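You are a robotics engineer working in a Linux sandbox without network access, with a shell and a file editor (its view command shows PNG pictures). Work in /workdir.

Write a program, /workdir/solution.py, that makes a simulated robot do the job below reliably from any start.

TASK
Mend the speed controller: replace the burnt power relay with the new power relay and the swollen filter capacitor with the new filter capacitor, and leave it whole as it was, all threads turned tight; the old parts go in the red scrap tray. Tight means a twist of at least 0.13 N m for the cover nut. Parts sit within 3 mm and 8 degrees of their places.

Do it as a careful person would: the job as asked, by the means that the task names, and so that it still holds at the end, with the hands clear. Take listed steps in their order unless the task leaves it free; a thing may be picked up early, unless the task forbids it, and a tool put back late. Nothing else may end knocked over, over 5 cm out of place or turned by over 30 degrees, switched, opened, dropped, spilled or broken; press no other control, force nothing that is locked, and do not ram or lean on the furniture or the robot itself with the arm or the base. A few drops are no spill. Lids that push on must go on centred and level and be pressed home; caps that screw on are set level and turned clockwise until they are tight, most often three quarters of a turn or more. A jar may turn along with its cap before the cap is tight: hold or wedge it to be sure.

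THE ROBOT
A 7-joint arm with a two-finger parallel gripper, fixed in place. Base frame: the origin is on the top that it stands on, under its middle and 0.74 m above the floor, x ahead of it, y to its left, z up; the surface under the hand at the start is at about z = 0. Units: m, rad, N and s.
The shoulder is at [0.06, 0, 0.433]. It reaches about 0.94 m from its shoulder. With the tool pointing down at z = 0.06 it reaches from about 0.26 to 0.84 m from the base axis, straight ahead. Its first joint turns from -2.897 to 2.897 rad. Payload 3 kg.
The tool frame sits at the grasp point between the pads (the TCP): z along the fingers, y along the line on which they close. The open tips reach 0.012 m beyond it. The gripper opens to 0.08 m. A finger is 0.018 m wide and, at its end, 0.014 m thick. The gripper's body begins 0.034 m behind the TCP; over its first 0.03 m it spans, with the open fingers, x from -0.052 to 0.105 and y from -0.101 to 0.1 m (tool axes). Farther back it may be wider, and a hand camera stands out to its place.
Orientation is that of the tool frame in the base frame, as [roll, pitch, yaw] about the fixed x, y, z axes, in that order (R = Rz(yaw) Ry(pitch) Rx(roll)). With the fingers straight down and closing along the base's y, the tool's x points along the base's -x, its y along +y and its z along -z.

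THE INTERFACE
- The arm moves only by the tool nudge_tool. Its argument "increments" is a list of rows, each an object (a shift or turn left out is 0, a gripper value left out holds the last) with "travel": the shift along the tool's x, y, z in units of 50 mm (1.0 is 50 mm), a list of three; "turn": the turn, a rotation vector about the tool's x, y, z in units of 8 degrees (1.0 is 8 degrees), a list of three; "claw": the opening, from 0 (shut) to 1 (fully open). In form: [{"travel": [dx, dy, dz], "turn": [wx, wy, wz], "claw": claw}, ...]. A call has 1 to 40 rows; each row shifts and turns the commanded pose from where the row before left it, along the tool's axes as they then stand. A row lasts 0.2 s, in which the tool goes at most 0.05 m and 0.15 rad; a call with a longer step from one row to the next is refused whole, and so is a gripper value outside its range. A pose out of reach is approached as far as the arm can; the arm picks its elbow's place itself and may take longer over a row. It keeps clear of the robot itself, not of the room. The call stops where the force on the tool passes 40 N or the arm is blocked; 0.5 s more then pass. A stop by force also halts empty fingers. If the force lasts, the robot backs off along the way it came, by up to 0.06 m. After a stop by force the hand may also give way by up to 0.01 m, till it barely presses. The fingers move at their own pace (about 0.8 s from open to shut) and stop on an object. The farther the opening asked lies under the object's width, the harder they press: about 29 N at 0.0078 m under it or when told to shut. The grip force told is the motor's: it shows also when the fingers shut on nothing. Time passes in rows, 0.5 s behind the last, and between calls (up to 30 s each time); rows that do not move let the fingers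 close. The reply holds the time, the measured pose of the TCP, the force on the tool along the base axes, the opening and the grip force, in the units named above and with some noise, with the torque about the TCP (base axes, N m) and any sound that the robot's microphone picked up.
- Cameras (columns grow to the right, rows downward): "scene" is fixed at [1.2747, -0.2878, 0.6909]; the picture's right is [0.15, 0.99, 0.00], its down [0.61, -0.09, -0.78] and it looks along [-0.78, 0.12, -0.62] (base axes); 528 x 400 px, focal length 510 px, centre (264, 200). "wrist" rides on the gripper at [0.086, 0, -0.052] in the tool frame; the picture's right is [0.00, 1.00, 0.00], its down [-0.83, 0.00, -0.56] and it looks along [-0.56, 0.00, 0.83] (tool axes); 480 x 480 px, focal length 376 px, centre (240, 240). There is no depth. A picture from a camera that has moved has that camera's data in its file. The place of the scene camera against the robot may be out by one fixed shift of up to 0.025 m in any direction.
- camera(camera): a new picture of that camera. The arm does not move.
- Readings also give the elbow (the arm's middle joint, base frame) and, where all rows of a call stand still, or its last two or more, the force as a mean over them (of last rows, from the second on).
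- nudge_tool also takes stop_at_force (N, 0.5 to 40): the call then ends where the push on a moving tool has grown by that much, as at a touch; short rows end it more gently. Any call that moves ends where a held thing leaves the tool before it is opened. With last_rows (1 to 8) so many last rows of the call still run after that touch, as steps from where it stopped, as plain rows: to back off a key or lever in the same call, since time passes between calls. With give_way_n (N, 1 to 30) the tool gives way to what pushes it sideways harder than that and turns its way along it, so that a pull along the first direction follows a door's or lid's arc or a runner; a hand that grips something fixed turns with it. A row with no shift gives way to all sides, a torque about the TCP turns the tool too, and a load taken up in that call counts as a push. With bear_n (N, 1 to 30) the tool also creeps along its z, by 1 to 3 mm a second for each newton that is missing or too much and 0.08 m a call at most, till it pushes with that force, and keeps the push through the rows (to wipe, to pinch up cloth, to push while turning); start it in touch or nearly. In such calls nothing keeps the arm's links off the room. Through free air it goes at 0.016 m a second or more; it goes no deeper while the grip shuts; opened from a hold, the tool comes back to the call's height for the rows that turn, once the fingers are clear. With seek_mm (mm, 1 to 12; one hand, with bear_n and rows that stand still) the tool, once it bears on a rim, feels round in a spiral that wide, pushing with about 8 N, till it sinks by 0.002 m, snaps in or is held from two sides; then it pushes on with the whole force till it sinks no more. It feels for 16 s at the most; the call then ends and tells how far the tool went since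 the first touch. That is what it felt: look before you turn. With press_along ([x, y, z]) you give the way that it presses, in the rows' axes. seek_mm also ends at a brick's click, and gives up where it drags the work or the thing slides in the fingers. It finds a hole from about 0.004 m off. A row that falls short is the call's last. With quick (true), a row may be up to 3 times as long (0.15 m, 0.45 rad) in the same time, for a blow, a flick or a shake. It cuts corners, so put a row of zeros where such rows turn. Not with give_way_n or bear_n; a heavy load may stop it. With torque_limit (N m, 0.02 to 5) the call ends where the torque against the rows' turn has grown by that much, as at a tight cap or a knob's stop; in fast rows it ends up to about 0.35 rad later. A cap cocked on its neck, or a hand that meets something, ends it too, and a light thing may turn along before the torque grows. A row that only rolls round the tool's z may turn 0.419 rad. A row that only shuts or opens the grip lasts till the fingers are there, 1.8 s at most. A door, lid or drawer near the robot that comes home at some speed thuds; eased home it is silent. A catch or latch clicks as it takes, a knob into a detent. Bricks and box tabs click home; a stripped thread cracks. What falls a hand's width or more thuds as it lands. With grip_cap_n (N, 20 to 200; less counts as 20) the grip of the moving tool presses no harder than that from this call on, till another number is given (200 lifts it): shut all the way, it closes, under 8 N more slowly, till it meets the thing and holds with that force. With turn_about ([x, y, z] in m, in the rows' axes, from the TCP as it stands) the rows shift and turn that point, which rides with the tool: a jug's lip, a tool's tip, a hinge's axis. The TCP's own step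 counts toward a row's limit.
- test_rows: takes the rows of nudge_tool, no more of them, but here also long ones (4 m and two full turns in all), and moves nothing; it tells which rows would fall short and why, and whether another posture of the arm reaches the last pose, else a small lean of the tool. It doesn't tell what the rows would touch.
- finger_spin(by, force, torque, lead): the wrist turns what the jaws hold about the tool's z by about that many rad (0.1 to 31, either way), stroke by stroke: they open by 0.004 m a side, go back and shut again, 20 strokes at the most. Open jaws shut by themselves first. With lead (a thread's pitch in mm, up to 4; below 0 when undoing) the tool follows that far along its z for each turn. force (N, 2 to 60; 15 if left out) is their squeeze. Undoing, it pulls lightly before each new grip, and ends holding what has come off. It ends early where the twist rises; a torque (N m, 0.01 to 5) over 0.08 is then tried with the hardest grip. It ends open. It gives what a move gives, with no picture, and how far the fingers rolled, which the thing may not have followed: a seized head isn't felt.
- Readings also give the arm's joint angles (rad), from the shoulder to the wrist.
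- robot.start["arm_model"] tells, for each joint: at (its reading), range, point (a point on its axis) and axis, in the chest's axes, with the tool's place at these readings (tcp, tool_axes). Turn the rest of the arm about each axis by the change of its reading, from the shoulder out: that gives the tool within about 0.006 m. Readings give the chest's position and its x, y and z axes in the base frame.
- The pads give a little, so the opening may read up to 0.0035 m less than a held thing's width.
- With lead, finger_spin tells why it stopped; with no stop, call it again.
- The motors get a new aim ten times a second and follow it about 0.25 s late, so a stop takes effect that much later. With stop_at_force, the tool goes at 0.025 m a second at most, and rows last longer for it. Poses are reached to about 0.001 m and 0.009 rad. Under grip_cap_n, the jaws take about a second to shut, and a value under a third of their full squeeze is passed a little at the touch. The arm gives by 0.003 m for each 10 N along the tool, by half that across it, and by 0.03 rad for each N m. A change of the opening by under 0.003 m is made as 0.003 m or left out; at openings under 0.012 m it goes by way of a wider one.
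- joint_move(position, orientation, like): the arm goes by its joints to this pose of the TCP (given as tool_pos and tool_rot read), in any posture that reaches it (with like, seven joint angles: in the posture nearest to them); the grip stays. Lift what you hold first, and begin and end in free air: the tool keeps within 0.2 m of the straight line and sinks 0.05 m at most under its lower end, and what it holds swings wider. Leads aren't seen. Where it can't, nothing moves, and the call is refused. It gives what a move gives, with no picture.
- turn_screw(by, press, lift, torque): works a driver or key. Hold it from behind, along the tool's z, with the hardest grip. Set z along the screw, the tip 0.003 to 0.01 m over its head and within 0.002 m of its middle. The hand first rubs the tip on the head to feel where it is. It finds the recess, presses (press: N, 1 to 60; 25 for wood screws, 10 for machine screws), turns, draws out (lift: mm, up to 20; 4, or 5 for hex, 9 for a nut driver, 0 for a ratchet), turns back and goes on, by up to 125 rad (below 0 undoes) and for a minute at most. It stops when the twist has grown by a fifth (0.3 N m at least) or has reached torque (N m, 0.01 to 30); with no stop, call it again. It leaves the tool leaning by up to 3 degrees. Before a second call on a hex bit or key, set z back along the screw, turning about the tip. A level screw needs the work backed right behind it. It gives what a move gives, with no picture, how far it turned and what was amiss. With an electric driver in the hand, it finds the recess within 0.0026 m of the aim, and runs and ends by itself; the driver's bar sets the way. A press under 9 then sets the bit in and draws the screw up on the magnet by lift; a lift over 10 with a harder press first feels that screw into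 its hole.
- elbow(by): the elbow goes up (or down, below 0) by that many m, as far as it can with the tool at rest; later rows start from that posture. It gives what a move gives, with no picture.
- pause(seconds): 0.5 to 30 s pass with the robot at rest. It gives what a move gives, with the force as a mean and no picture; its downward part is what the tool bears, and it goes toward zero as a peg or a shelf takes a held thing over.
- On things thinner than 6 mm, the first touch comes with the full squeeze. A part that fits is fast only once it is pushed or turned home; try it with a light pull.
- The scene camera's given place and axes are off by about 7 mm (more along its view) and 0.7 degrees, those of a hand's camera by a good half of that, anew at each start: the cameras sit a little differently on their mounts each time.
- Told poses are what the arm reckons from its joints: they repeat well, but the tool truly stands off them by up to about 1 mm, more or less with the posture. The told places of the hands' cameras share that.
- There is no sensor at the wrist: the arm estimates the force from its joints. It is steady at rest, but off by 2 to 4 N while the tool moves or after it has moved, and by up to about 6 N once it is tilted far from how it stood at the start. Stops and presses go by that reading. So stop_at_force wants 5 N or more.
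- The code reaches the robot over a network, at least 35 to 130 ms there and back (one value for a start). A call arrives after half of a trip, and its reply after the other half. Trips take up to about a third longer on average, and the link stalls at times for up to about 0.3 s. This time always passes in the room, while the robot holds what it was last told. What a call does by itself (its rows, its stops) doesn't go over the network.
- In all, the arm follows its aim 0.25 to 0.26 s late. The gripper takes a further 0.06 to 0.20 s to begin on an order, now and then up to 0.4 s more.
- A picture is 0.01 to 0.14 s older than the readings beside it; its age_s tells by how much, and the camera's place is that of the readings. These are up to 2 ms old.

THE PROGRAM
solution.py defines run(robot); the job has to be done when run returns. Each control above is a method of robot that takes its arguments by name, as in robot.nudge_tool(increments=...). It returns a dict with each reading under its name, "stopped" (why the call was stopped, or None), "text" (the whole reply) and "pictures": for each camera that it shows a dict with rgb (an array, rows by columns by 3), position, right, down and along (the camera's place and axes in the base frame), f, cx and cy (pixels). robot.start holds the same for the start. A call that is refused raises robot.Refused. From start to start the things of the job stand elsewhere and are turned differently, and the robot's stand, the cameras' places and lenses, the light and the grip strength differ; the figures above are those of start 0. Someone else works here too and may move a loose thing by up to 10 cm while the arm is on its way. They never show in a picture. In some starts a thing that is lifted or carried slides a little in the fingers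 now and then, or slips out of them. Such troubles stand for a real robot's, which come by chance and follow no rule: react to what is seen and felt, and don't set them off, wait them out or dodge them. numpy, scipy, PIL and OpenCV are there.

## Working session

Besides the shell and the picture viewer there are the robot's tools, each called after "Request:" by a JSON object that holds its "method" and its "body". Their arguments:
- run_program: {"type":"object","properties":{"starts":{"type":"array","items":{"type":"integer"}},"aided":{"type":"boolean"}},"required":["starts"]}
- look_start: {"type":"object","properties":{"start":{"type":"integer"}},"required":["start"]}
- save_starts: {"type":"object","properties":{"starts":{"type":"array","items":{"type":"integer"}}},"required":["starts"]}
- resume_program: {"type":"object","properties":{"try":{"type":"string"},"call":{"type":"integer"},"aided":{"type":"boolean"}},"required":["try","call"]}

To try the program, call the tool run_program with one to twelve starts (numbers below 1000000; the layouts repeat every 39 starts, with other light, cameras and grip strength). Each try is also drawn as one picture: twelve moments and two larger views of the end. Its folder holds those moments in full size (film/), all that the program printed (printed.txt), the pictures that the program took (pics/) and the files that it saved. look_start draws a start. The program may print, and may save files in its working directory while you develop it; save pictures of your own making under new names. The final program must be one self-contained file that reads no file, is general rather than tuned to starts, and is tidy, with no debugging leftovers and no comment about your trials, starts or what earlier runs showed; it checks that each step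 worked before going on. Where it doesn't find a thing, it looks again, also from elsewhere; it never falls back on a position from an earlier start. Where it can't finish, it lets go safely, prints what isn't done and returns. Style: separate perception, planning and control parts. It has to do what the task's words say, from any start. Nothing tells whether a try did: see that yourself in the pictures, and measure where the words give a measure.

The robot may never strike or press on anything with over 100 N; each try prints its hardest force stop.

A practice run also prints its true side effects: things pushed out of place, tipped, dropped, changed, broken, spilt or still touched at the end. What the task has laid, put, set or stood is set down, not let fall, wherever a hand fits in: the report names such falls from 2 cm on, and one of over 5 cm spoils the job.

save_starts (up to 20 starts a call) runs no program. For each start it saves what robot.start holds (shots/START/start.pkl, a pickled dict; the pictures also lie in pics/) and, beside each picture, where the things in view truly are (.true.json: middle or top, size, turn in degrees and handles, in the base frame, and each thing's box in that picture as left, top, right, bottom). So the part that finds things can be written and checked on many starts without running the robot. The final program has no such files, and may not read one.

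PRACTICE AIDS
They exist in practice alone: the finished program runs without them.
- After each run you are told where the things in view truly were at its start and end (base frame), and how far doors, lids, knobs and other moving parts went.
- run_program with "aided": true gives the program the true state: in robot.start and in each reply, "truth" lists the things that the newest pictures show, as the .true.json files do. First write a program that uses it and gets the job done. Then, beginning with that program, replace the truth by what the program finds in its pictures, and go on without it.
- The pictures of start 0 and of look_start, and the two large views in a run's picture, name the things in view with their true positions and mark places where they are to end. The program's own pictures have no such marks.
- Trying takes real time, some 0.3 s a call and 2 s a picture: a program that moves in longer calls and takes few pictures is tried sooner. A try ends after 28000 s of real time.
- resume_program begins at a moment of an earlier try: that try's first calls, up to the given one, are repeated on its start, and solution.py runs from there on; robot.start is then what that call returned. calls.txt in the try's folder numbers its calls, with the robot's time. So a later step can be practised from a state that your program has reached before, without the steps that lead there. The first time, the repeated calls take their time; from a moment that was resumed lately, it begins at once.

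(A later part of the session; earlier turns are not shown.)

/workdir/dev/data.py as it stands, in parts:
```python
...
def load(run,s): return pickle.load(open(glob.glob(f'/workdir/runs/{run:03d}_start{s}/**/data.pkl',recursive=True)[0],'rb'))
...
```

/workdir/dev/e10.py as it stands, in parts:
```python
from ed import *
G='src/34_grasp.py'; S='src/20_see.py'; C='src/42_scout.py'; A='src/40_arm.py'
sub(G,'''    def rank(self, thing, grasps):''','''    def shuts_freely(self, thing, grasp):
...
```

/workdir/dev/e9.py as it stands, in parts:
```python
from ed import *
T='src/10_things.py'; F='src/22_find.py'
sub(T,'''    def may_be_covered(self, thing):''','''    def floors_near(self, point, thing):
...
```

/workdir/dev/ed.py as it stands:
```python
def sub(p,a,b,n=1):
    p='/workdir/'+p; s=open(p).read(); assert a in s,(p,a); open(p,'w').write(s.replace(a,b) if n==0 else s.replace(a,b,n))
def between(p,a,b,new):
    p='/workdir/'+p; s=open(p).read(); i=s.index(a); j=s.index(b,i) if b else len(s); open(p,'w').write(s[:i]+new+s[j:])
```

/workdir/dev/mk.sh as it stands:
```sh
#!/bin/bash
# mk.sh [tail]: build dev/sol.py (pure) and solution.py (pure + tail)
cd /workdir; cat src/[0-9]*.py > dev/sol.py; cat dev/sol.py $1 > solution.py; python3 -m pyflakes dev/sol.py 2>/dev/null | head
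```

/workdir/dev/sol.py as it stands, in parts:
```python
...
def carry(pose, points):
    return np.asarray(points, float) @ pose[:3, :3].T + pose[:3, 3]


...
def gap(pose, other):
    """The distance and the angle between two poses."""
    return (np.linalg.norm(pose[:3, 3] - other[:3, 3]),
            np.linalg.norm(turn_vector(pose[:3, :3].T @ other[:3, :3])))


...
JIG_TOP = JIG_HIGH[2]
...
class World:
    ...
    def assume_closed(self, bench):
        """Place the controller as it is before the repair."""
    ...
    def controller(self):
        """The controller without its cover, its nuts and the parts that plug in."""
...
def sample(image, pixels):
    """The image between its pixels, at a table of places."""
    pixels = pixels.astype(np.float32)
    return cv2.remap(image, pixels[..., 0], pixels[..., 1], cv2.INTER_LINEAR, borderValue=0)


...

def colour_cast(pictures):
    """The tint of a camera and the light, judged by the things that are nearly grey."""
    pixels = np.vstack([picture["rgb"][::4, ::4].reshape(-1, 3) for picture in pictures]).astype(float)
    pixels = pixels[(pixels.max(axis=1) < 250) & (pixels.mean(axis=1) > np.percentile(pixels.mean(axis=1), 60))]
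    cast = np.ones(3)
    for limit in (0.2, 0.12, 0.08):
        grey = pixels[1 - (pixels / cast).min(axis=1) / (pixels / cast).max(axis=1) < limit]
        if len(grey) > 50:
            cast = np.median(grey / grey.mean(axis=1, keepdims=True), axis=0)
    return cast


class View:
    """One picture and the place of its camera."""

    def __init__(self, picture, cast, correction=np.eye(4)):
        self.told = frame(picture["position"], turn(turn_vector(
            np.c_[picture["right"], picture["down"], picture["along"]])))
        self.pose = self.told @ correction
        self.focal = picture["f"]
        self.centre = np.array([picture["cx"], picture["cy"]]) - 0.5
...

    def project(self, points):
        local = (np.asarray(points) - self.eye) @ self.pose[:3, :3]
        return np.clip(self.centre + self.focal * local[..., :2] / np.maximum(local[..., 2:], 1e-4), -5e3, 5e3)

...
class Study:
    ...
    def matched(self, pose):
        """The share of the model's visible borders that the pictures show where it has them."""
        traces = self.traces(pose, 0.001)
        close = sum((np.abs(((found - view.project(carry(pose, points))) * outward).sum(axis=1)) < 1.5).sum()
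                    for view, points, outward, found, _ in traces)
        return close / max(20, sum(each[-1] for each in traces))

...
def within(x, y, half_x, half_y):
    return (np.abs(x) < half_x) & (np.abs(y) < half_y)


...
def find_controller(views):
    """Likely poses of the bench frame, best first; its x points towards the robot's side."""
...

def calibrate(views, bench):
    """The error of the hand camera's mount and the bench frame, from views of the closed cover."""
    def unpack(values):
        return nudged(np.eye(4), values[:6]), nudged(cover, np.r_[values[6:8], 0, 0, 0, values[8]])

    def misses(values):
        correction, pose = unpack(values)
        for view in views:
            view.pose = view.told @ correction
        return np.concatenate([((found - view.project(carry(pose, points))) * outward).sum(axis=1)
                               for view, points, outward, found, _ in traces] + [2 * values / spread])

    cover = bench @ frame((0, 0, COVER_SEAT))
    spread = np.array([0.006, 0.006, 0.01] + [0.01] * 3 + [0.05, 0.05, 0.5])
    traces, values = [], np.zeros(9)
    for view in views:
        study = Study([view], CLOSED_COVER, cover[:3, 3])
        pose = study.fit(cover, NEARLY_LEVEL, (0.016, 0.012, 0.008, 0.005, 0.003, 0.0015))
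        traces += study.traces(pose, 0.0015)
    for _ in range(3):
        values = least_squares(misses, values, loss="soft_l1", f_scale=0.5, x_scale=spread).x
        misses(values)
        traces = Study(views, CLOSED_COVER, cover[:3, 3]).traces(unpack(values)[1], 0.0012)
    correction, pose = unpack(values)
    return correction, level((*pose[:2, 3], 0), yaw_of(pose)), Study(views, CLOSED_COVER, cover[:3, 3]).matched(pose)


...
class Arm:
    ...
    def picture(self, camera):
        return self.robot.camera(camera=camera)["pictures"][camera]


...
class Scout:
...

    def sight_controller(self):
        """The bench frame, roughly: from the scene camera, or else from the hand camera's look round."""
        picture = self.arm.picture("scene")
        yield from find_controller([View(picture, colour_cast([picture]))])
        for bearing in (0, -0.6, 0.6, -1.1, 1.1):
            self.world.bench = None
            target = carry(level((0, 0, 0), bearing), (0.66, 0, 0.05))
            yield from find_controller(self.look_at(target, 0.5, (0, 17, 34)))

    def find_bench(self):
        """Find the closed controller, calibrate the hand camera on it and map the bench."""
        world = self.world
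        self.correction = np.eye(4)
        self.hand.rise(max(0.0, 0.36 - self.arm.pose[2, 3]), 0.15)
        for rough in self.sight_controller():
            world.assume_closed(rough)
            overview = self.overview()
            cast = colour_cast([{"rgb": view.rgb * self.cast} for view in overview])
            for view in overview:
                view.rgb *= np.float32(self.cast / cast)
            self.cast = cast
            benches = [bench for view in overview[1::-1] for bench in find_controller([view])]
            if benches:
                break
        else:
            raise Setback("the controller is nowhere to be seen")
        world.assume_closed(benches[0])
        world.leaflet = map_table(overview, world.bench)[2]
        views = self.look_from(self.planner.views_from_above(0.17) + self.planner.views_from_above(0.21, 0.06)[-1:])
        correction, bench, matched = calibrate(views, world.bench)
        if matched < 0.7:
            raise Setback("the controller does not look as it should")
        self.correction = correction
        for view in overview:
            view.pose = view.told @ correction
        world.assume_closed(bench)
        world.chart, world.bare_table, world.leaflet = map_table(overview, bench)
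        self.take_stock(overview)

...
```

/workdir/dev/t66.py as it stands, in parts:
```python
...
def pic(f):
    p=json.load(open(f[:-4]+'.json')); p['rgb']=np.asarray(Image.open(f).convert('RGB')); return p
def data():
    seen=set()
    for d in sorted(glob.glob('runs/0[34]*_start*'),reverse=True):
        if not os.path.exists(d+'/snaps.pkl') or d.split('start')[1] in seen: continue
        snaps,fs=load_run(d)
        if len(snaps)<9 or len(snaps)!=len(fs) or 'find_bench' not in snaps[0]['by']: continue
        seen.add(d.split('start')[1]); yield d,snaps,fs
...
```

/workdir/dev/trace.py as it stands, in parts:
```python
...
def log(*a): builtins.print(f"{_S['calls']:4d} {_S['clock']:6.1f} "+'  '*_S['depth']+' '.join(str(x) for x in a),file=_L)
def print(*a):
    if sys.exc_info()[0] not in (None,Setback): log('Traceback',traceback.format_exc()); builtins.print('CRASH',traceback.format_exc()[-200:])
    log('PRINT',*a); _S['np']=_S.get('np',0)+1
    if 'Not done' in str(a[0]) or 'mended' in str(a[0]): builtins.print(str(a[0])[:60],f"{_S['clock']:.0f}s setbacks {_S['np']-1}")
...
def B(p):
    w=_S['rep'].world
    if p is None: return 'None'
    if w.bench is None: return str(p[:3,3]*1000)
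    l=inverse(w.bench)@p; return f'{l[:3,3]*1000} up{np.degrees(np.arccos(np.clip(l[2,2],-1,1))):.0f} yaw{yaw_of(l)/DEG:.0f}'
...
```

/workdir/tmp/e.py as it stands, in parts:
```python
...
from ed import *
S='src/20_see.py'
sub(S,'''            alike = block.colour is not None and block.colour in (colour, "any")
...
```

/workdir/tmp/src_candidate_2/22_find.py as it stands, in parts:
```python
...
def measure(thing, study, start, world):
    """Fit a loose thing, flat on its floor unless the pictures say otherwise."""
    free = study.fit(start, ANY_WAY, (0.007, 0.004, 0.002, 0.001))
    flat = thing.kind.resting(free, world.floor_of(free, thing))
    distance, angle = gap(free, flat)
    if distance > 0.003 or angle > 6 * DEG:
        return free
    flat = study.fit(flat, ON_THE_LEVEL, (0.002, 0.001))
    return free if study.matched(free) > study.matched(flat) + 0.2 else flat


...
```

```bash
cd /workdir && cp dev/sol.py dev/sol_prev.py && python3 - <<'E'
import sys; sys.path.insert(0,'dev')
from ed import *
f='src/20_see.py'
between(f,'def colour_cast(','class View:','''def colour_cast(pictures):
    """The tint of a camera and the light, judged by the things that are nearly grey.

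    It may be strongly blue or amber, but is hardly green.
    """
    pixels = np.vstack([picture["rgb"][::4, ::4].reshape(-1, 3) for picture in pictures]) + 0.5
    pixels = pixels[(pixels.max(axis=1) < 250) & (pixels.mean(axis=1) > np.percentile(pixels.mean(axis=1), 60))]
    pixels = pixels[np.abs(pixels[:, 1] / pixels.mean(axis=1) - 1) < 0.05]
    cast = np.ones(3)
    for limit in (0.36, 0.2, 0.12, 0.08):
        grey = pixels[1 - (pixels / cast).min(axis=1) / (pixels / cast).max(axis=1) < limit]
        if len(grey) > 50:
            cast = np.median(grey / grey.mean(axis=1, keepdims=True), axis=0)
    return cast


''')
sub(f,'''    def project(self, points):
''','''    def balance(self, cast):
        """Take a further tint out of the picture."""
        self.rgb /= np.float32(cast)
        self.tints = {}

    def project(self, points):
''')
sub(f,'''def calibrate(views, bench):''','''def jig_cast(views, bench):
    """The tint that is left in the views, judged by the grey jig round the controller."""
    x, y = np.meshgrid(np.linspace(-0.28, 0.28, 60), np.linspace(-0.11, 0.09, 22))
    points = carry(bench, np.dstack([x, y, np.full_like(x, JIG_TOP)]))
    colours = np.vstack([sample(view.rgb, view.project(points))[~within(x, y, 0.12, 0.07)] for view in views])
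    grey = colours[colours.min(axis=1) > 0.75 * colours.max(axis=1)]
    return np.median(grey / grey.mean(axis=1, keepdims=True), axis=0) if len(grey) > 50 else np.ones(3)


def calibrate(views, bench):''')
f='src/42_scout.py'
sub(f,'''            cast = colour_cast([{"rgb": view.rgb * self.cast} for view in overview])
            for view in overview:
                view.rgb *= np.float32(self.cast / cast)
            self.cast = cast
''','''            self.balance(overview, colour_cast([{"rgb": view.rgb * self.cast} for view in overview]) / self.cast)
''')
sub(f,'''        world.assume_closed(benches[0])
''','''        world.assume_closed(benches[0])
        self.balance(overview, jig_cast(overview, world.bench))
''')
sub(f,'''    def sight_controller(self):''','''    def balance(self, views, cast):
        """Take a further tint out of these views and all later ones."""
        self.cast = self.cast * cast
        for view in views:
            view.balance(cast)

    def sight_controller(self):''')
E
dev/mk.sh; cat > dev/t67.py <<'E'
from t66 import *
import sol_prev
def one(a):
    d,snaps,fs=a; b=snaps[7]['bench']; O=[pic(f) for f in fs[:3]]; V=[View(p,snaps[5]['cast']) for p in O]; true=snaps[5]['cast']*jig_cast(V,b); out=[]
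    sc=pic(sorted(glob.glob(d+'/pics/*_scene.png'))[1]); sv=View(sc,colour_cast([sc])); strue=colour_cast([sc])*jig_cast([sv],b)
    def tint(p,k): return dict(p,rgb=np.uint8(np.clip(p['rgb']*k,0,255)))
    for lr in (None,-0.34,-0.22,0.22,0.34):
        k=lambda t:np.ones(3) if lr is None else np.exp([-lr/2,0,lr/2])/t*0.95
        r=''
        for cc in (sol_prev.colour_cast,colour_cast):
            s=tint(sc,k(strue)); ok=[gap(x,b)[0]<0.05 for x in find_controller([View(s,cc([s]))])]; r+='S' if any(ok[:1]) else 's' if any(ok) else '-'
            P=[tint(p,k(true)) for p in O]; c=cc(P); V=[View(p,c) for p in P]; B=[x for v in V[1::-1] for x in find_controller([v])]; good=B and gap(B[0],b)[0]<0.03; r+='W' if good else '-'
        e=np.abs(c*jig_cast(V,B[0])/(true*k(true))*(true*k(true)).mean()-1).max() if good else 9
        out.append(f'{r} {e:.3f}')
    return f'{d[5:]:15}'+' | '.join(out)
if __name__=='__main__':
    from multiprocessing import Pool
    with Pool(1) as p:
        for r in p.imap(one,list(data())[:int(sys.argv[1])]): print(r,flush=True)
E
OMP_NUM_THREADS=1 timeout 570 python3 dev/t67.py 30; dev/lg.sh 49 183 520 620 220
```

```text
049_start183   SWSW 0.000 | --SW 0.001 | SWSW 0.000 | SWSW 0.000 | SWSW 0.001
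049_start171   SWSW 0.000 | --SW 0.001 | SWSW 0.000 | SWSW 0.000 | SWSW 0.001
049_start168   SWSW 0.000 | --SW 0.001 | SWSW 0.001 | SWSW 0.000 | SWSW 0.001
049_start1035  SWSW 0.000 | --SW 0.001 | SWSW 0.001 | SWSW 0.000 | SWSW 0.000
049_start1029  SWSW 0.000 | --SW 0.001 | SWSW 0.001 | SWSW 0.001 | SWSW 0.001
049_start1027  SWSW 0.000 | --SW 0.001 | SWSW 0.001 | SWSW 0.001 | SWSW 0.001
048_start1030  SWSW 0.000 | --SW 0.001 | SWSW 0.001 | SWSW 0.000 | SWSW 0.001
045_start157   SWSW 0.000 | --SW 0.000 | SWSW 0.000 | SWSW 0.000 | SWSW 0.001
045_start156   SWSW 0.000 | --SW 0.001 | SWSW 0.001 | SWSW 0.000 | SWSW 0.001
045_start155   SWSW 0.000 | --SW 0.001 | SWSW 0.000 | SWSW 0.001 | SWSW 0.001
045_start154   SWSW 0.000 | --SW 0.001 | SWSW 0.000 | SWSW 0.000 | SWSW 0.001
045_start153   SWSW 0.000 | --SW 0.001 | SWSW 0.000 | SWSW 0.000 | SWSW 0.000
 520 827.1 measure_load [-1.2 -0. 42. ] pitch1.4 m0.75 cover [0.9 -0.2 122.6] up1 yaw-0 err[-1.6 0.4 -0.4] t1
 523 832.3 lower left 0.6 off[0.3 -0.6] F[0.1, -0.4, -2.9]
 529 840.4 ! touch F [-1.1, -0.2, -1.7] z 0.0903 o 0.0396
 529 840.4 lower left 0.3 off[-0.6 0.4] F[-1.1, -0.2, -1.7]
 531 841.1 measure_load [-0.7 0. 42. ] pitch1.2 m0.86 cover [0.2 -0.2 48.3] up0 yaw-0 err[0. 0.4 0.3] t0
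 532 843.0 release [-0.8 0.2 90.3] up179 yaw-180
 533 844.8 STEP tighten the first nut
 533 844.8 start_nut first nut
 533 844.8 strokes tilt0 span3.6
 533 844.8 take_upright first nut
 543 859.9 take_stock scrap tray [190.2 36.3 19. ] up0 yaw-0 err[1.2 -1. -0. ] t0 | first nut [270.3 -99.3 14.5] up0 yaw90 err[-0.6 1.3 -0.5] t0 | second nut [-159.1 -99.4 14.5] up0 yaw60 err[-0.1 -0.8 -0.5] t0 | burnt r
 543 859.9 inspect first nut
 552 875.5 = first nut [269.7 -98.8 13.1] up1 yaw180 err[0.1 0.8 -1.9] t0
 552 875.5 lay_better first nut
 552 875.5 PRINT tighten the first nut: the hand finds no way to move the first nut
 552 875.5 let_go
 555 882.6 start_nut first nut
 555 882.6 strokes tilt0 span3.6
 555 882.6 take_upright first nut
 564 896.1 take_stock scrap tray [190.2 36.3 19. ] up0 yaw-0 err[1.2 -1. -0. ] t0 | first nut [269.7 -98.8 13.1] up1 yaw180 err[0.1 0.8 -1.9] t0 | second nut [-159.1 -99.4 14.5] up0 yaw60 err[-0.1 -0.8 -0.5] t0 | burnt r
 564 896.1 inspect first nut
 573 912.7 = first nut [269.5 -99.2 14.5] up0 yaw180 err[0.3 1.2 -0.5] t0
 573 912.7 pick first nut
 577 917.4 recheck first nut [269. -99.9 14.5] up0 yaw180 err[0.7 1.9 -0.5] t0 m0.98
 580 922.5 lower left 0.4 off[0.4 -0.1] F[0.5, -1.1, 0.8]
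 581 923.8 grip o0.0208 f38.7 tilt0 askew0 planned[-0.3 -0.2 8.1]
 584 926.4 measure_load [-2.3 0.1 9.1] pitch-0.2 m0.87 first nut [271.1 -98.7 47.9] up0 yaw180 err[-1.3 0.7 -1.1] t0
 591 942.4 measure_fixture [64.2 -0.7 81.5] up0 yaw0 moved [-0.2 0.7 -1.5] m0.9
 593 943.3 measure_load [-2.1 0.1 8.9] pitch-0.5 m0.89 first nut [64. 0.2 148.3] up0 yaw83 err[0.2 1.7 -0.7] t0
 596 948.2 lower left -0.1 off[0.1 0.3] F[-0.1, 0.9, 2.1]
 598 951.1 ! touch F [0.6, 0.7, 1.9] z 0.0972 o 0.0208
 598 951.1 lower left 0.3 off[-0.6 0.6] F[0.6, 0.7, 1.9]
 600 955.0 tighten first nut
 603 963.5 stroke -3.6 off[-0.7 -1.1 -0.6] F[-1.4, -4.8, -0.1] o0.0208
 606 972.0 stroke -3.6 off[-0.8 -0.9 -0.8] F[-3.6, -0.6, -0.1] o0.0208
 609 980.0 stroke -3.6 off[-0.9 -0.9 -0.8] F[-3.0, -0.6, 0.4] o0.0208
 612 988.3 stroke -3.6 off[-0.6 -0.5 -0.9] F[-2.1, -1.1, 0.2] o0.0208
 615 997.1 stroke -3.6 off[-0.7 -1. -1. ] F[-2.5, -2.4, -0.6] o0.0208
 618 1005.4 stroke -3.6 off[-0.9 -1.3 -0.8] F[-1.9, -4.3, -0.6] o0.0208
```

```bash
cd /workdir && python3 - <<'E'
import sys; sys.path.insert(0,'dev')
from ed import *
sub('src/22_find.py','''    return free if study.matched(free) > study.matched(flat) + 0.2 else flat
''','''    sunken = free[2, 3] < flat[2, 3] - 0.0003
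    return free if not sunken and study.matched(free) > study.matched(flat) + 0.2 else flat
''')
E
dev/mk.sh; sleep 500; tail -n +37 tmp/draw2.log
```

```text
36 nut2/12 nut2/12 cov2/13 rel2/11 x rel1/5 rel3/8 rel1/11 cap2/8 cap1/6 cap1/11 cov2/13 nut2/15 nut2/15 45s slow4
37 nut2/12 nut2/12 cov2/12 rel2/11 rel2/10 rel1/11 cap2/9 x cap1/5 cap1/6 cap1/11 cov2/12 nut1/15 nut1/15 45s slow7
38 nut2/12 nut2/12 cov2/12 rel2/11 rel2/8 rel1/11 cap2/8 cap4/13 cap2/11 cov2/12 nut2/15 nut1/15 44s slow11
39 [capacitor [28, -17]] nut2/12 nut2/12 cov2/13 rel2/11 x rel2/7 rel4/13 rel2/11 cap2/8 cap3/7 cap1/11 cov3/20 nut1/15 nut2/15 73s slow10
40 [tray [24, 5]] nut2/12 nut2/12 cov3/14 rel2/11 x x rel3/7 rel3/8 rel2/11 cap2/8 cap3/8 cap1/11 cov3/14 nut1/15 nut2/15 90s slow16
41 [relay [0, 9]] nut2/12 nut2/13 cov2/13 rel2/11 x x rel3/13 rel3/8 rel1/11 cap2/8 cap3/8 cap1/11 cov2/13 nut2/15 nut2/15 96s slow12
42 [capacitor [25, -10]] nut2/12 nut2/12 cov2/12 rel2/11 x rel3/8 rel1/6 rel1/11 cap2/8 cap1/6 cap1/11 cov2/12 nut1/15 nut2/15 61s slow8
43 [tray [20, -3]] nut2/12 nut1/12 cov2/13 rel2/9 x rel1/5 rel3/8 rel1/11 cap2/8 x cap1/5 cap3/10 cap1/11 cov2/13 nut1/15 nut1/15 56s slow5
44 [relay [-13, -8]] nut2/12 nut2/13 cov2/13 rel2/8 x rel2/9 rel1/6 rel1/11 cap2/8 x cap1/5 cap1/6 cap1/11 cov4/33 nut2/15 nut2/15 80s slow11
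45 [capacitor [21, -11]] nut1/12 nut2/12 cov2/13 rel2/11 x rel1/5 rel3/8 rel2/11 cap2/8 cap3/8 cap2/11 cov2/13 nut1/15 nut2/15 64s slow9
46 [tray [23, 5]] nut2/12 nut3/12 cov2/13 rel2/11 x rel1/5 rel3/8 rel1/11 cap2/8 cap3/8 cap2/11 cov2/13 nut1/15 nut2/15 61s slow5
47 [relay [17, -6]] nut1/12 nut2/12 cov2/13 rel2/11 x rel1/5 rel3/8 rel2/11 cap2/8 cap3/8 cap2/11 cov2/13 nut2/15 nut1/15 59s slow5
48 [capacitor [26, -5]] nut2/12 nut2/12 cov2/13 rel2/11 rel1/6 rel1/11 cap2/8 x cap1/5 cap1/6 cap1/11 cov2/13 nut2/15 nut2/15 58s slow5
49 [tray [23, 5]] nut2/12 nut2/12 cov2/13 rel2/11 x rel2/7 rel1/6 rel1/11 cap2/8 x cap1/5 cap3/8 cap1/11 cov2/13 nut1/15 nut2/15 74s slow10
50 [relay [6, -8]] nut2/12 nut2/12 cov2/12 rel2/11 x rel1/5 rel1/6 rel1/11 cap2/8 cap2/11 cov2/12 nut2/15 nut2/15 56s slow6
51 [capacitor [26, -8]] nut2/12 nut2/12 cov2/13 rel2/11 x x rel1/5 rel3/8 rel2/11 cap2/8 cap3/8 cap2/11 cov2/13 nut2/15 nut2/15 85s slow9
52 [tray [24, 6]] nut1/12 nut2/12 cov4/14 rel2/11 x rel3/8 rel3/8 rel2/11 cap2/8 cap1/11 cov3/14 nut1/15 nut2/15 66s slow11
53 [relay [-13, 0]] nut2/12 nut2/12 ROOM rel2/5 cov2/12 rel2/11 x rel3/7 rel3/8 rel1/11 cap2/9 x cap1/5 cap1/6 cap1/11 cov2/12 nut2/15 nut1/15 109s slow3
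54 [capacitor [25, -16]] nut2/12 nut1/12 cov2/13 rel2/11 x rel3/8 rel1/6 rel2/11 cap2/8 x cap1/5 cap1/6 cap1/11 cov2/12 nut1/15 nut2/15 57s slow4
55 [tray [23, -2]] nut2/12 nut2/12 cov2/12 rel2/9 x x rel1/5 rel3/8 rel1/11 cap2/9 cap3/8 cap1/11 cov2/12 nut2/15 nut1/15 63s slow7
56 [relay [16, -15]] nut2/12 nut2/12 cov2/12 rel2/11 x x rel1/5 rel3/8 rel1/11 cap2/9 cap1/6 cap1/11 cov2/12 nut1/15 nut2/15 57s slow6
57 [capacitor [21, -17]] nut2/12 nut2/12 cov2/13 rel2/11 x rel2/7 rel2/7 rel2/11 cap2/8 cap1/6 cap2/11 cov3/14 nut2/15 nut2/15 64s slow24
58 [tray [19, -3]] nut2/12 nut2/12 cov2/13 rel2/9 x rel2/7 rel3/8 rel1/11 cap2/8 cap2/6 cap1/11 cov2/13 nut1/15 nut1/15 38s slow4
59 [relay [7, -9]] nut1/12 nut2/12 cov2/12 rel2/11 x rel3/8 rel3/8 rel2/11 cap2/8 cap3/8 cap1/11 cov2/12 nut1/15 nut2/15 40s slow6
60 [capacitor [8, -18]] nut2/12 nut2/12 cov2/13 rel2/8 x x rel2/9 rel1/6 rel2/11 cap2/8 x cap1/5 cap1/6 cap1/11 cov2/13 nut2/15 nut2/15 56s slow3
61 [tray [16, -5]] nut2/12 nut2/12 cov2/13 rel2/11 x rel3/8 rel2/10 rel2/12 cap2/8 x cap1/5 cap3/8 cap2/11 cov2/13 nut2/15 nut2/15 50s slow8
62 [relay [11, -9]] nut2/12 nut2/12 cov2/13 rel2/11 x rel3/8 rel3/8 rel1/11 cap2/11 cap3/8 cap1/11 cov2/13 nut2/15 nut2/15 38s slow4
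63 [capacitor [21, -16]] nut2/12 nut2/12 cov2/13 rel2/11 x x rel2/7 rel3/8 rel2/11 cap2/8 cap2/11 cov2/13 nut2/15 nut2/15 47s slow5
64 [tray [24, 6]] nut2/12 nut2/12 cov2/13 rel2/11 x x rel2/7 rel1/6 rel1/11 cap2/8 cap2/11 cov2/13 nut1/15 nut2/15 48s slow4
65 [relay [-17, 2]] nut2/12 nut2/12 cov4/14 rel2/11 x rel2/7 rel1/6 rel1/11 cap2/8 x cap1/5 cap1/6 cap1/11 cov4/14 nut1/15 nut2/15 45s slow5
66 [capacitor [25, -8]] nut2/12 nut2/12 cov2/14 rel2/11 x rel3/8 rel3/8 rel1/11 cap2/8 cap3/8 cap1/11 cov2/14 nut2/15 nut1/15 39s slow6
67 [tray [23, 6]] nut2/12 nut2/12 cov4/14 rel2/11 x rel3/7 rel3/8 rel1/11 cap2/8 cap4/13 cap2/11 cov4/14 nut1/15 nut2/15 43s slow5
68 [relay [12, 8]] nut2/12 nut2/12 cov2/13 rel2/11 x x rel2/7 rel3/8 rel1/11 cap2/8 x cap1/5 cap1/6 cap1/11 cov2/13 nut2/15 nut2/15 59s slow6
69 [capacitor [18, -10]] nut2/12 nut2/12 cov2/13 rel2/11 x rel3/8 rel3/8 rel1/11 cap2/8 cap3/8 cap1/11 cov2/13 nut2/15 nut2/15 49s slow13
70 [tray [19, 4]] nut2/12 nut2/12 cov2/13 rel2/11 x rel1/5 rel1/6 rel1/11 cap2/8 cap4/13 cap2/11 cov2/13 nut1/15 nut2/15 38s slow4
71 [relay [25, -9]] nut2/12 nut2/12 cov2/12 rel2/11 rel3/8 rel2/11 cap2/8 cap4/13 cap1/11 cov2/12 nut1/15 nut2/15 38s slow6
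72 [capacitor [20, -7]] nut2/12 nut2/12 cov2/13 rel2/11 x rel3/10 rel3/10 rel2/11 cap2/9 cap3/8 cap1/11 cov2/13 nut1/15 nut1/15 41s slow5
73 [tray [24, -1]] nut2/12 nut2/12 cov2/12 rel3/11 x rel3/8 rel1/6 rel1/11 cap2/8 x cap1/5 cap3/10 cap1/11 cov2/12 nut2/15 nut1/15 43s slow6
74 [relay [-10, -7]] nut2/12 nut2/12 cov2/13 rel2/11 x rel3/8 rel3/11 rel2/11 cap2/8 cap3/8 cap1/11 cov2/13 nut1/15 nut2/15 40s slow4
75 [capacitor [11, -18]] nut2/12 nut2/12 cov2/13 rel2/11 rel3/11 rel2/11 cap2/8 cap3/7 cap1/11 cov4/14 nut2/15 nut2/15 35s slow4
```

```bash
cd /workdir && ls shots | sort -n | tr '\n' ' '; tail -2 tmp/draw2.log; df -h . | tail -1
```

```text
0 1 2 3 4 5 6 7 8 9 10 11 12 13 14 15 16 17 18 19 20 21 22 23 24 25 26 27 28 29 30 31 32 33 34 35 36 37 38 39 74 [relay [-10, -7]] nut2/12 nut2/12 cov2/13 rel2/11 x rel3/8 rel3/11 rel2/11 cap2/8 cap3/8 cap1/11 cov2/13 nut1/15 nut2/15 40s slow4
75 [capacitor [11, -18]] nut2/12 nut2/12 cov2/13 rel2/11 rel3/11 rel2/11 cap2/8 cap3/7 cap1/11 cov4/14 nut2/15 nut2/15 35s slow4
/dev/vda        252G   15G   67G  19% /
```

Request:
{"method": "save_starts", "body": {"starts": [200,201,202,203,204,205,206,207,208,209,210,211,212,213,214,215,216,217,218,219]}}

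```text
shots/200: start.pkl, pics/000_scene.true.json, pics/000_wrist.true.json
shots/201: start.pkl, pics/000_scene.true.json, pics/000_wrist.true.json
shots/202: start.pkl, pics/000_scene.true.json, pics/000_wrist.true.json
shots/203: start.pkl, pics/000_scene.true.json, pics/000_wrist.true.json
shots/204: start.pkl, pics/000_scene.true.json, pics/000_wrist.true.json
shots/205: start.pkl, pics/000_scene.true.json, pics/000_wrist.true.json
shots/206: start.pkl, pics/000_scene.true.json, pics/000_wrist.true.json
shots/207: start.pkl, pics/000_scene.true.json, pics/000_wrist.true.json
shots/208: start.pkl, pics/000_scene.true.json, pics/000_wrist.true.json
shots/209: start.pkl, pics/000_scene.true.json, pics/000_wrist.true.json
shots/210: start.pkl, pics/000_scene.true.json, pics/000_wrist.true.json
shots/211: start.pkl, pics/000_scene.true.json, pics/000_wrist.true.json
shots/212: start.pkl, pics/000_scene.true.json, pics/000_wrist.true.json
shots/213: start.pkl, pics/000_scene.true.json, pics/000_wrist.true.json
shots/214: start.pkl, pics/000_scene.true.json, pics/000_wrist.true.json
shots/215: start.pkl, pics/000_scene.true.json, pics/000_wrist.true.json
shots/216: start.pkl, pics/000_scene.true.json, pics/000_wrist.true.json
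shots/217: start.pkl, pics/000_scene.true.json, pics/000_wrist.true.json
shots/218: start.pkl, pics/000_scene.true.json, pics/000_wrist.true.json
shots/219: start.pkl, pics/000_scene.true.json, pics/000_wrist.true.json
```

Request:
{"method": "save_starts", "body": {"starts": [220,221,222,223,224,225,226,227,228,229,230,231,232,233,234,235,236,237,238,239]}}

```text
shots/220: start.pkl, pics/000_scene.true.json, pics/000_wrist.true.json
shots/221: start.pkl, pics/000_scene.true.json, pics/000_wrist.true.json
shots/222: start.pkl, pics/000_scene.true.json, pics/000_wrist.true.json
shots/223: start.pkl, pics/000_scene.true.json, pics/000_wrist.true.json
shots/224: start.pkl, pics/000_scene.true.json, pics/000_wrist.true.json
shots/225: start.pkl, pics/000_scene.true.json, pics/000_wrist.true.json
shots/226: start.pkl, pics/000_scene.true.json, pics/000_wrist.true.json
shots/227: start.pkl, pics/000_scene.true.json, pics/000_wrist.true.json
shots/228: start.pkl, pics/000_scene.true.json, pics/000_wrist.true.json
shots/229: start.pkl, pics/000_scene.true.json, pics/000_wrist.true.json
shots/230: start.pkl, pics/000_scene.true.json, pics/000_wrist.true.json
shots/231: start.pkl, pics/000_scene.true.json, pics/000_wrist.true.json
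shots/232: start.pkl, pics/000_scene.true.json, pics/000_wrist.true.json
shots/233: start.pkl, pics/000_scene.true.json, pics/000_wrist.true.json
shots/234: start.pkl, pics/000_scene.true.json, pics/000_wrist.true.json
shots/235: start.pkl, pics/000_scene.true.json, pics/000_wrist.true.json
shots/236: start.pkl, pics/000_scene.true.json, pics/000_wrist.true.json
shots/237: start.pkl, pics/000_scene.true.json, pics/000_wrist.true.json
shots/238: start.pkl, pics/000_scene.true.json, pics/000_wrist.true.json
shots/239: start.pkl, pics/000_scene.true.json, pics/000_wrist.true.json
```

Request:
{"method": "save_starts", "body": {"starts": [240,241,242,243,244,245,246,247,248,249,250,251,252,253,254,255,256,257,258,259]}}

```text
shots/240: start.pkl, pics/000_scene.true.json, pics/000_wrist.true.json
shots/241: start.pkl, pics/000_scene.true.json, pics/000_wrist.true.json
shots/242: start.pkl, pics/000_scene.true.json, pics/000_wrist.true.json
shots/243: start.pkl, pics/000_scene.true.json, pics/000_wrist.true.json
shots/244: start.pkl, pics/000_scene.true.json, pics/000_wrist.true.json
shots/245: start.pkl, pics/000_scene.true.json, pics/000_wrist.true.json
shots/246: start.pkl, pics/000_scene.true.json, pics/000_wrist.true.json
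shots/247: start.pkl, pics/000_scene.true.json, pics/000_wrist.true.json
shots/248: start.pkl, pics/000_scene.true.json, pics/000_wrist.true.json
shots/249: start.pkl, pics/000_scene.true.json, pics/000_wrist.true.json
shots/250: start.pkl, pics/000_scene.true.json, pics/000_wrist.true.json
shots/251: start.pkl, pics/000_scene.true.json, pics/000_wrist.true.json
shots/252: start.pkl, pics/000_scene.true.json, pics/000_wrist.true.json
shots/253: start.pkl, pics/000_scene.true.json, pics/000_wrist.true.json
shots/254: start.pkl, pics/000_scene.true.json, pics/000_wrist.true.json
shots/255: start.pkl, pics/000_scene.true.json, pics/000_wrist.true.json
shots/256: start.pkl, pics/000_scene.true.json, pics/000_wrist.true.json
shots/257: start.pkl, pics/000_scene.true.json, pics/000_wrist.true.json
shots/258: start.pkl, pics/000_scene.true.json, pics/000_wrist.true.json
shots/259: start.pkl, pics/000_scene.true.json, pics/000_wrist.true.json
```

Request:
{"method": "save_starts", "body": {"starts": [260,261,262,263,264,265,266,267,268,269,270,271,272,273,274,275,276,277,278,279]}}

```text
shots/260: start.pkl, pics/000_scene.true.json, pics/000_wrist.true.json
shots/261: start.pkl, pics/000_scene.true.json, pics/000_wrist.true.json
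shots/262: start.pkl, pics/000_scene.true.json, pics/000_wrist.true.json
shots/263: start.pkl, pics/000_scene.true.json, pics/000_wrist.true.json
shots/264: start.pkl, pics/000_scene.true.json, pics/000_wrist.true.json
shots/265: start.pkl, pics/000_scene.true.json, pics/000_wrist.true.json
shots/266: start.pkl, pics/000_scene.true.json, pics/000_wrist.true.json
shots/267: start.pkl, pics/000_scene.true.json, pics/000_wrist.true.json
shots/268: start.pkl, pics/000_scene.true.json, pics/000_wrist.true.json
shots/269: start.pkl, pics/000_scene.true.json, pics/000_wrist.true.json
shots/270: start.pkl, pics/000_scene.true.json, pics/000_wrist.true.json
shots/271: start.pkl, pics/000_scene.true.json, pics/000_wrist.true.json
shots/272: start.pkl, pics/000_scene.true.json, pics/000_wrist.true.json
shots/273: start.pkl, pics/000_scene.true.json, pics/000_wrist.true.json
shots/274: start.pkl, pics/000_scene.true.json, pics/000_wrist.true.json
shots/275: start.pkl, pics/000_scene.true.json, pics/000_wrist.true.json
shots/276: start.pkl, pics/000_scene.true.json, pics/000_wrist.true.json
shots/277: start.pkl, pics/000_scene.true.json, pics/000_wrist.true.json
shots/278: start.pkl, pics/000_scene.true.json, pics/000_wrist.true.json
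shots/279: start.pkl, pics/000_scene.true.json, pics/000_wrist.true.json
```

Request:
{"method": "save_starts", "body": {"starts": [280,281,282,283,284,285,286,287,288,289,290,291,292,293,294,295,296,297,298,299]}}

```text
shots/280: start.pkl, pics/000_scene.true.json, pics/000_wrist.true.json
shots/281: start.pkl, pics/000_scene.true.json, pics/000_wrist.true.json
shots/282: start.pkl, pics/000_scene.true.json, pics/000_wrist.true.json
shots/283: start.pkl, pics/000_scene.true.json, pics/000_wrist.true.json
shots/284: start.pkl, pics/000_scene.true.json, pics/000_wrist.true.json
shots/285: start.pkl, pics/000_scene.true.json, pics/000_wrist.true.json
shots/286: start.pkl, pics/000_scene.true.json, pics/000_wrist.true.json
shots/287: start.pkl, pics/000_scene.true.json, pics/000_wrist.true.json
shots/288: start.pkl, pics/000_scene.true.json, pics/000_wrist.true.json
shots/289: start.pkl, pics/000_scene.true.json, pics/000_wrist.true.json
shots/290: start.pkl, pics/000_scene.true.json, pics/000_wrist.true.json
shots/291: start.pkl, pics/000_scene.true.json, pics/000_wrist.true.json
shots/292: start.pkl, pics/000_scene.true.json, pics/000_wrist.true.json
shots/293: start.pkl, pics/000_scene.true.json, pics/000_wrist.true.json
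shots/294: start.pkl, pics/000_scene.true.json, pics/000_wrist.true.json
shots/295: start.pkl, pics/000_scene.true.json, pics/000_wrist.true.json
shots/296: start.pkl, pics/000_scene.true.json, pics/000_wrist.true.json
shots/297: start.pkl, pics/000_scene.true.json, pics/000_wrist.true.json
shots/298: start.pkl, pics/000_scene.true.json, pics/000_wrist.true.json
shots/299: start.pkl, pics/000_scene.true.json, pics/000_wrist.true.json
```

Request:
{"method": "save_starts", "body": {"starts": [300,301,302,303,304,305,306,307,308,309,310,311,312,313,314,315,316,317,318,319]}}

```text
shots/300: start.pkl, pics/000_scene.true.json, pics/000_wrist.true.json
shots/301: start.pkl, pics/000_scene.true.json, pics/000_wrist.true.json
shots/302: start.pkl, pics/000_scene.true.json, pics/000_wrist.true.json
shots/303: start.pkl, pics/000_scene.true.json, pics/000_wrist.true.json
shots/304: start.pkl, pics/000_scene.true.json, pics/000_wrist.true.json
shots/305: start.pkl, pics/000_scene.true.json, pics/000_wrist.true.json
shots/306: start.pkl, pics/000_scene.true.json, pics/000_wrist.true.json
shots/307: start.pkl, pics/000_scene.true.json, pics/000_wrist.true.json
shots/308: start.pkl, pics/000_scene.true.json, pics/000_wrist.true.json
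shots/309: start.pkl, pics/000_scene.true.json, pics/000_wrist.true.json
shots/310: start.pkl, pics/000_scene.true.json, pics/000_wrist.true.json
shots/311: start.pkl, pics/000_scene.true.json, pics/000_wrist.true.json
shots/312: start.pkl, pics/000_scene.true.json, pics/000_wrist.true.json
shots/313: start.pkl, pics/000_scene.true.json, pics/000_wrist.true.json
shots/314: start.pkl, pics/000_scene.true.json, pics/000_wrist.true.json
shots/315: start.pkl, pics/000_scene.true.json, pics/000_wrist.true.json
shots/316: start.pkl, pics/000_scene.true.json, pics/000_wrist.true.json
shots/317: start.pkl, pics/000_scene.true.json, pics/000_wrist.true.json
shots/318: start.pkl, pics/000_scene.true.json, pics/000_wrist.true.json
start 319: the simulator could not run this start; take another
```

Request:
{"method": "save_starts", "body": {"starts": [320,321,322,323,324,325,326,327,328,329,330,331,332,333,334,335,336,337,338,339]}}

```text
shots/320: start.pkl, pics/000_scene.true.json, pics/000_wrist.true.json
shots/321: start.pkl, pics/000_scene.true.json, pics/000_wrist.true.json
shots/322: start.pkl, pics/000_scene.true.json, pics/000_wrist.true.json
shots/323: start.pkl, pics/000_scene.true.json, pics/000_wrist.true.json
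shots/324: start.pkl, pics/000_scene.true.json, pics/000_wrist.true.json
shots/325: start.pkl, pics/000_scene.true.json, pics/000_wrist.true.json
shots/326: start.pkl, pics/000_scene.true.json, pics/000_wrist.true.json
shots/327: start.pkl, pics/000_scene.true.json, pics/000_wrist.true.json
shots/328: start.pkl, pics/000_scene.true.json, pics/000_wrist.true.json
shots/329: start.pkl, pics/000_scene.true.json, pics/000_wrist.true.json
shots/330: start.pkl, pics/000_scene.true.json, pics/000_wrist.true.json
shots/331: start.pkl, pics/000_scene.true.json, pics/000_wrist.true.json
shots/332: start.pkl, pics/000_scene.true.json, pics/000_wrist.true.json
shots/333: start.pkl, pics/000_scene.true.json, pics/000_wrist.true.json
shots/334: start.pkl, pics/000_scene.true.json, pics/000_wrist.true.json
shots/335: start.pkl, pics/000_scene.true.json, pics/000_wrist.true.json
shots/336: start.pkl, pics/000_scene.true.json, pics/000_wrist.true.json
shots/337: start.pkl, pics/000_scene.true.json, pics/000_wrist.true.json
shots/338: start.pkl, pics/000_scene.true.json, pics/000_wrist.true.json
shots/339: start.pkl, pics/000_scene.true.json, pics/000_wrist.true.json
```

Request:
{"method": "save_starts", "body": {"starts": [340,341,342,343,344,345,346,347,348,349,350,351,352,353,354,355,356,357,358,359]}}

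```text
shots/340: start.pkl, pics/000_scene.true.json, pics/000_wrist.true.json
shots/341: start.pkl, pics/000_scene.true.json, pics/000_wrist.true.json
shots/342: start.pkl, pics/000_scene.true.json, pics/000_wrist.true.json
shots/343: start.pkl, pics/000_scene.true.json, pics/000_wrist.true.json
shots/344: start.pkl, pics/000_scene.true.json, pics/000_wrist.true.json
shots/345: start.pkl, pics/000_scene.true.json, pics/000_wrist.true.json
shots/346: start.pkl, pics/000_scene.true.json, pics/000_wrist.true.json
shots/347: start.pkl, pics/000_scene.true.json, pics/000_wrist.true.json
shots/348: start.pkl, pics/000_scene.true.json, pics/000_wrist.true.json
shots/349: start.pkl, pics/000_scene.true.json, pics/000_wrist.true.json
shots/350: start.pkl, pics/000_scene.true.json, pics/000_wrist.true.json
shots/351: start.pkl, pics/000_scene.true.json, pics/000_wrist.true.json
shots/352: start.pkl, pics/000_scene.true.json, pics/000_wrist.true.json
shots/353: start.pkl, pics/000_scene.true.json, pics/000_wrist.true.json
shots/354: start.pkl, pics/000_scene.true.json, pics/000_wrist.true.json
shots/355: start.pkl, pics/000_scene.true.json, pics/000_wrist.true.json
shots/356: start.pkl, pics/000_scene.true.json, pics/000_wrist.true.json
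shots/357: start.pkl, pics/000_scene.true.json, pics/000_wrist.true.json
shots/358: start.pkl, pics/000_scene.true.json, pics/000_wrist.true.json
shots/359: start.pkl, pics/000_scene.true.json, pics/000_wrist.true.json
```

```bash
cd /workdir && cat > dev/t68.py <<'E'
from t50 import *
def one(s):
    st=pickle.load(open(f'shots/{s}/start.pkl','rb')); T={}
    for f in glob.glob(f'shots/{s}/**/*.true.json',recursive=True):
        j=json.load(open(f)); j=j['things'] if isinstance(j,dict) else j
        for t in j: T.setdefault(t['name'],t)
    c=T.get('vented cover'); sc,wr=st['pictures']['scene'],st['pictures']['wrist']
    cs,cw=colour_cast([sc]),colour_cast([wr]); v=View(sc,cs); B=find_controller([v]); e=np.linalg.norm(B[0][:2,3]-c['centre'][:2]) if B and c else 9
    x,y=np.meshgrid(np.linspace(-0.28,0.28,60),np.linspace(-0.11,0.09,22)); bright=np.median(sample(v.rgb,v.project(carry(B[0],np.dstack([x,y,0*x+JIG_TOP])))).mean(2)) if B else 0
    g=wr['rgb'].astype(np.float32).mean(2); hp=g-cv2.GaussianBlur(g,(0,0),1.2); grain=np.median(np.abs(hp)); sm=cv2.GaussianBlur(g,(0,0),0.6); G=lambda im:np.hypot(cv2.Sobel(im,-1,1,0),cv2.Sobel(im,-1,0,1))
    a,b=G(sm),G(cv2.GaussianBlur(g,(0,0),2)); top=b>np.percentile(b,99); sharp=np.percentile(a[top],80)/np.percentile(b[top],80)
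    finger=np.median(wr['rgb'][430:470,5:40].reshape(-1,3),0)
    return s,e,np.log(cs[2]/cs[0]),np.log(cw[2]/cw[0]),cw[1],bright,np.percentile(g,90),(wr['rgb'].max(2)>250).mean(),grain,sharp,wr['f']
if __name__=='__main__':
    from multiprocessing import Pool
    S=sorted(int(d.split('/')[1]) for d in glob.glob('shots/*/start.pkl'))
    with Pool(2) as p: R=np.array(p.map(one,S))
    np.save('tmp/light.npy',R)
    for i,n in enumerate('s err scene_cast wrist_cast green jigbright wrist90 saturated grain sharp f'.split()):
        if i: o=np.argsort(R[:,i]); print(f'{n:11} med {np.median(R[:,i]):.3f} low',[(int(R[k,0]),round(float(R[k,i]),2)) for k in o[:5]],'high',[(int(R[k,0]),round(float(R[k,i]),2)) for k in o[::-1][:7]])
E
OMP_NUM_THREADS=1 timeout 570 python3 dev/t68.py; tail -2 tmp/draw2.log
```

```text
err         med 0.015 low [(5, 0.0), (291, 0.0), (338, 0.0), (260, 0.0), (10, 0.0)] high [(289, 0.05), (262, 0.05), (22, 0.04), (302, 0.04), (288, 0.04), (274, 0.04), (232, 0.04)]
scene_cast  med -0.115 low [(9, -0.27), (225, -0.25), (357, -0.25), (275, -0.25), (251, -0.25)] high [(291, 0.03), (16, 0.02), (263, 0.02), (270, 0.02), (269, 0.0), (1, -0.0), (10, -0.01)]
wrist_cast  med -0.074 low [(305, -0.26), (288, -0.26), (219, -0.25), (231, -0.23), (318, -0.23)] high [(261, 0.12), (309, 0.11), (311, 0.08), (203, 0.08), (221, 0.07), (267, 0.07), (270, 0.06)]
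green       med 1.005 low [(282, 0.98), (294, 0.98), (35, 0.99), (350, 0.99), (239, 0.99)] high [(250, 1.03), (231, 1.03), (293, 1.03), (275, 1.03), (253, 1.03), (320, 1.02), (222, 1.02)]
jigbright   med 140.077 low [(231, 75.54), (257, 83.59), (256, 85.52), (265, 91.82), (25, 92.55)] high [(34, 231.77), (20, 211.22), (234, 196.63), (268, 195.02), (346, 191.08), (18, 185.25), (22, 181.49)]
wrist90     med 161.667 low [(296, 96.33), (12, 98.0), (231, 104.0), (215, 105.0), (280, 107.33)] high [(271, 243.67), (208, 219.0), (301, 214.33), (243, 211.67), (9, 211.33), (229, 210.67), (255, 209.0)]
saturated   med 0.000 low [(0, 0.0), (2, 0.0), (3, 0.0), (14, 0.0), (12, 0.0)] high [(271, 0.11), (208, 0.08), (9, 0.08), (320, 0.03), (209, 0.03), (267, 0.02), (243, 0.02)]
grain       med 1.052 low [(244, 0.42), (33, 0.5), (258, 0.52), (239, 0.52), (250, 0.53)] high [(329, 1.89), (328, 1.89), (279, 1.82), (317, 1.82), (233, 1.82), (23, 1.74), (340, 1.74)]
sharp       med 2.158 low [(260, 1.66), (338, 1.68), (348, 1.71), (0, 1.72), (353, 1.77)] high [(278, 2.68), (254, 2.68), (211, 2.63), (279, 2.62), (265, 2.62), (266, 2.58), (302, 2.56)]
f           med 375.600 low [(0, 375.6), (1, 375.6), (2, 375.6), (3, 375.6), (4, 375.6)] high [(359, 375.6), (358, 375.6), (357, 375.6), (356, 375.6), (355, 375.6), (354, 375.6), (353, 375.6)]
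76 [tray [19, 3]] nut2/12 nut2/12 cov2/12 rel2/11 rel3/10 rel2/11 cap2/9 x cap1/5 cap1/6 cap1/11 cov2/12 nut1/15 nut1/15 42s slow4
77 [relay [16, -11]] nut2/12 nut2/12 cov2/12 rel2/11 rel1/6 rel2/11 cap2/8 cap3/8 cap2/11 cov2/12 nut1/15 nut2/15 36s slow5
```

```bash
cd /workdir && dev/mk.sh dev/trace.py
```

```text
(no output)
```

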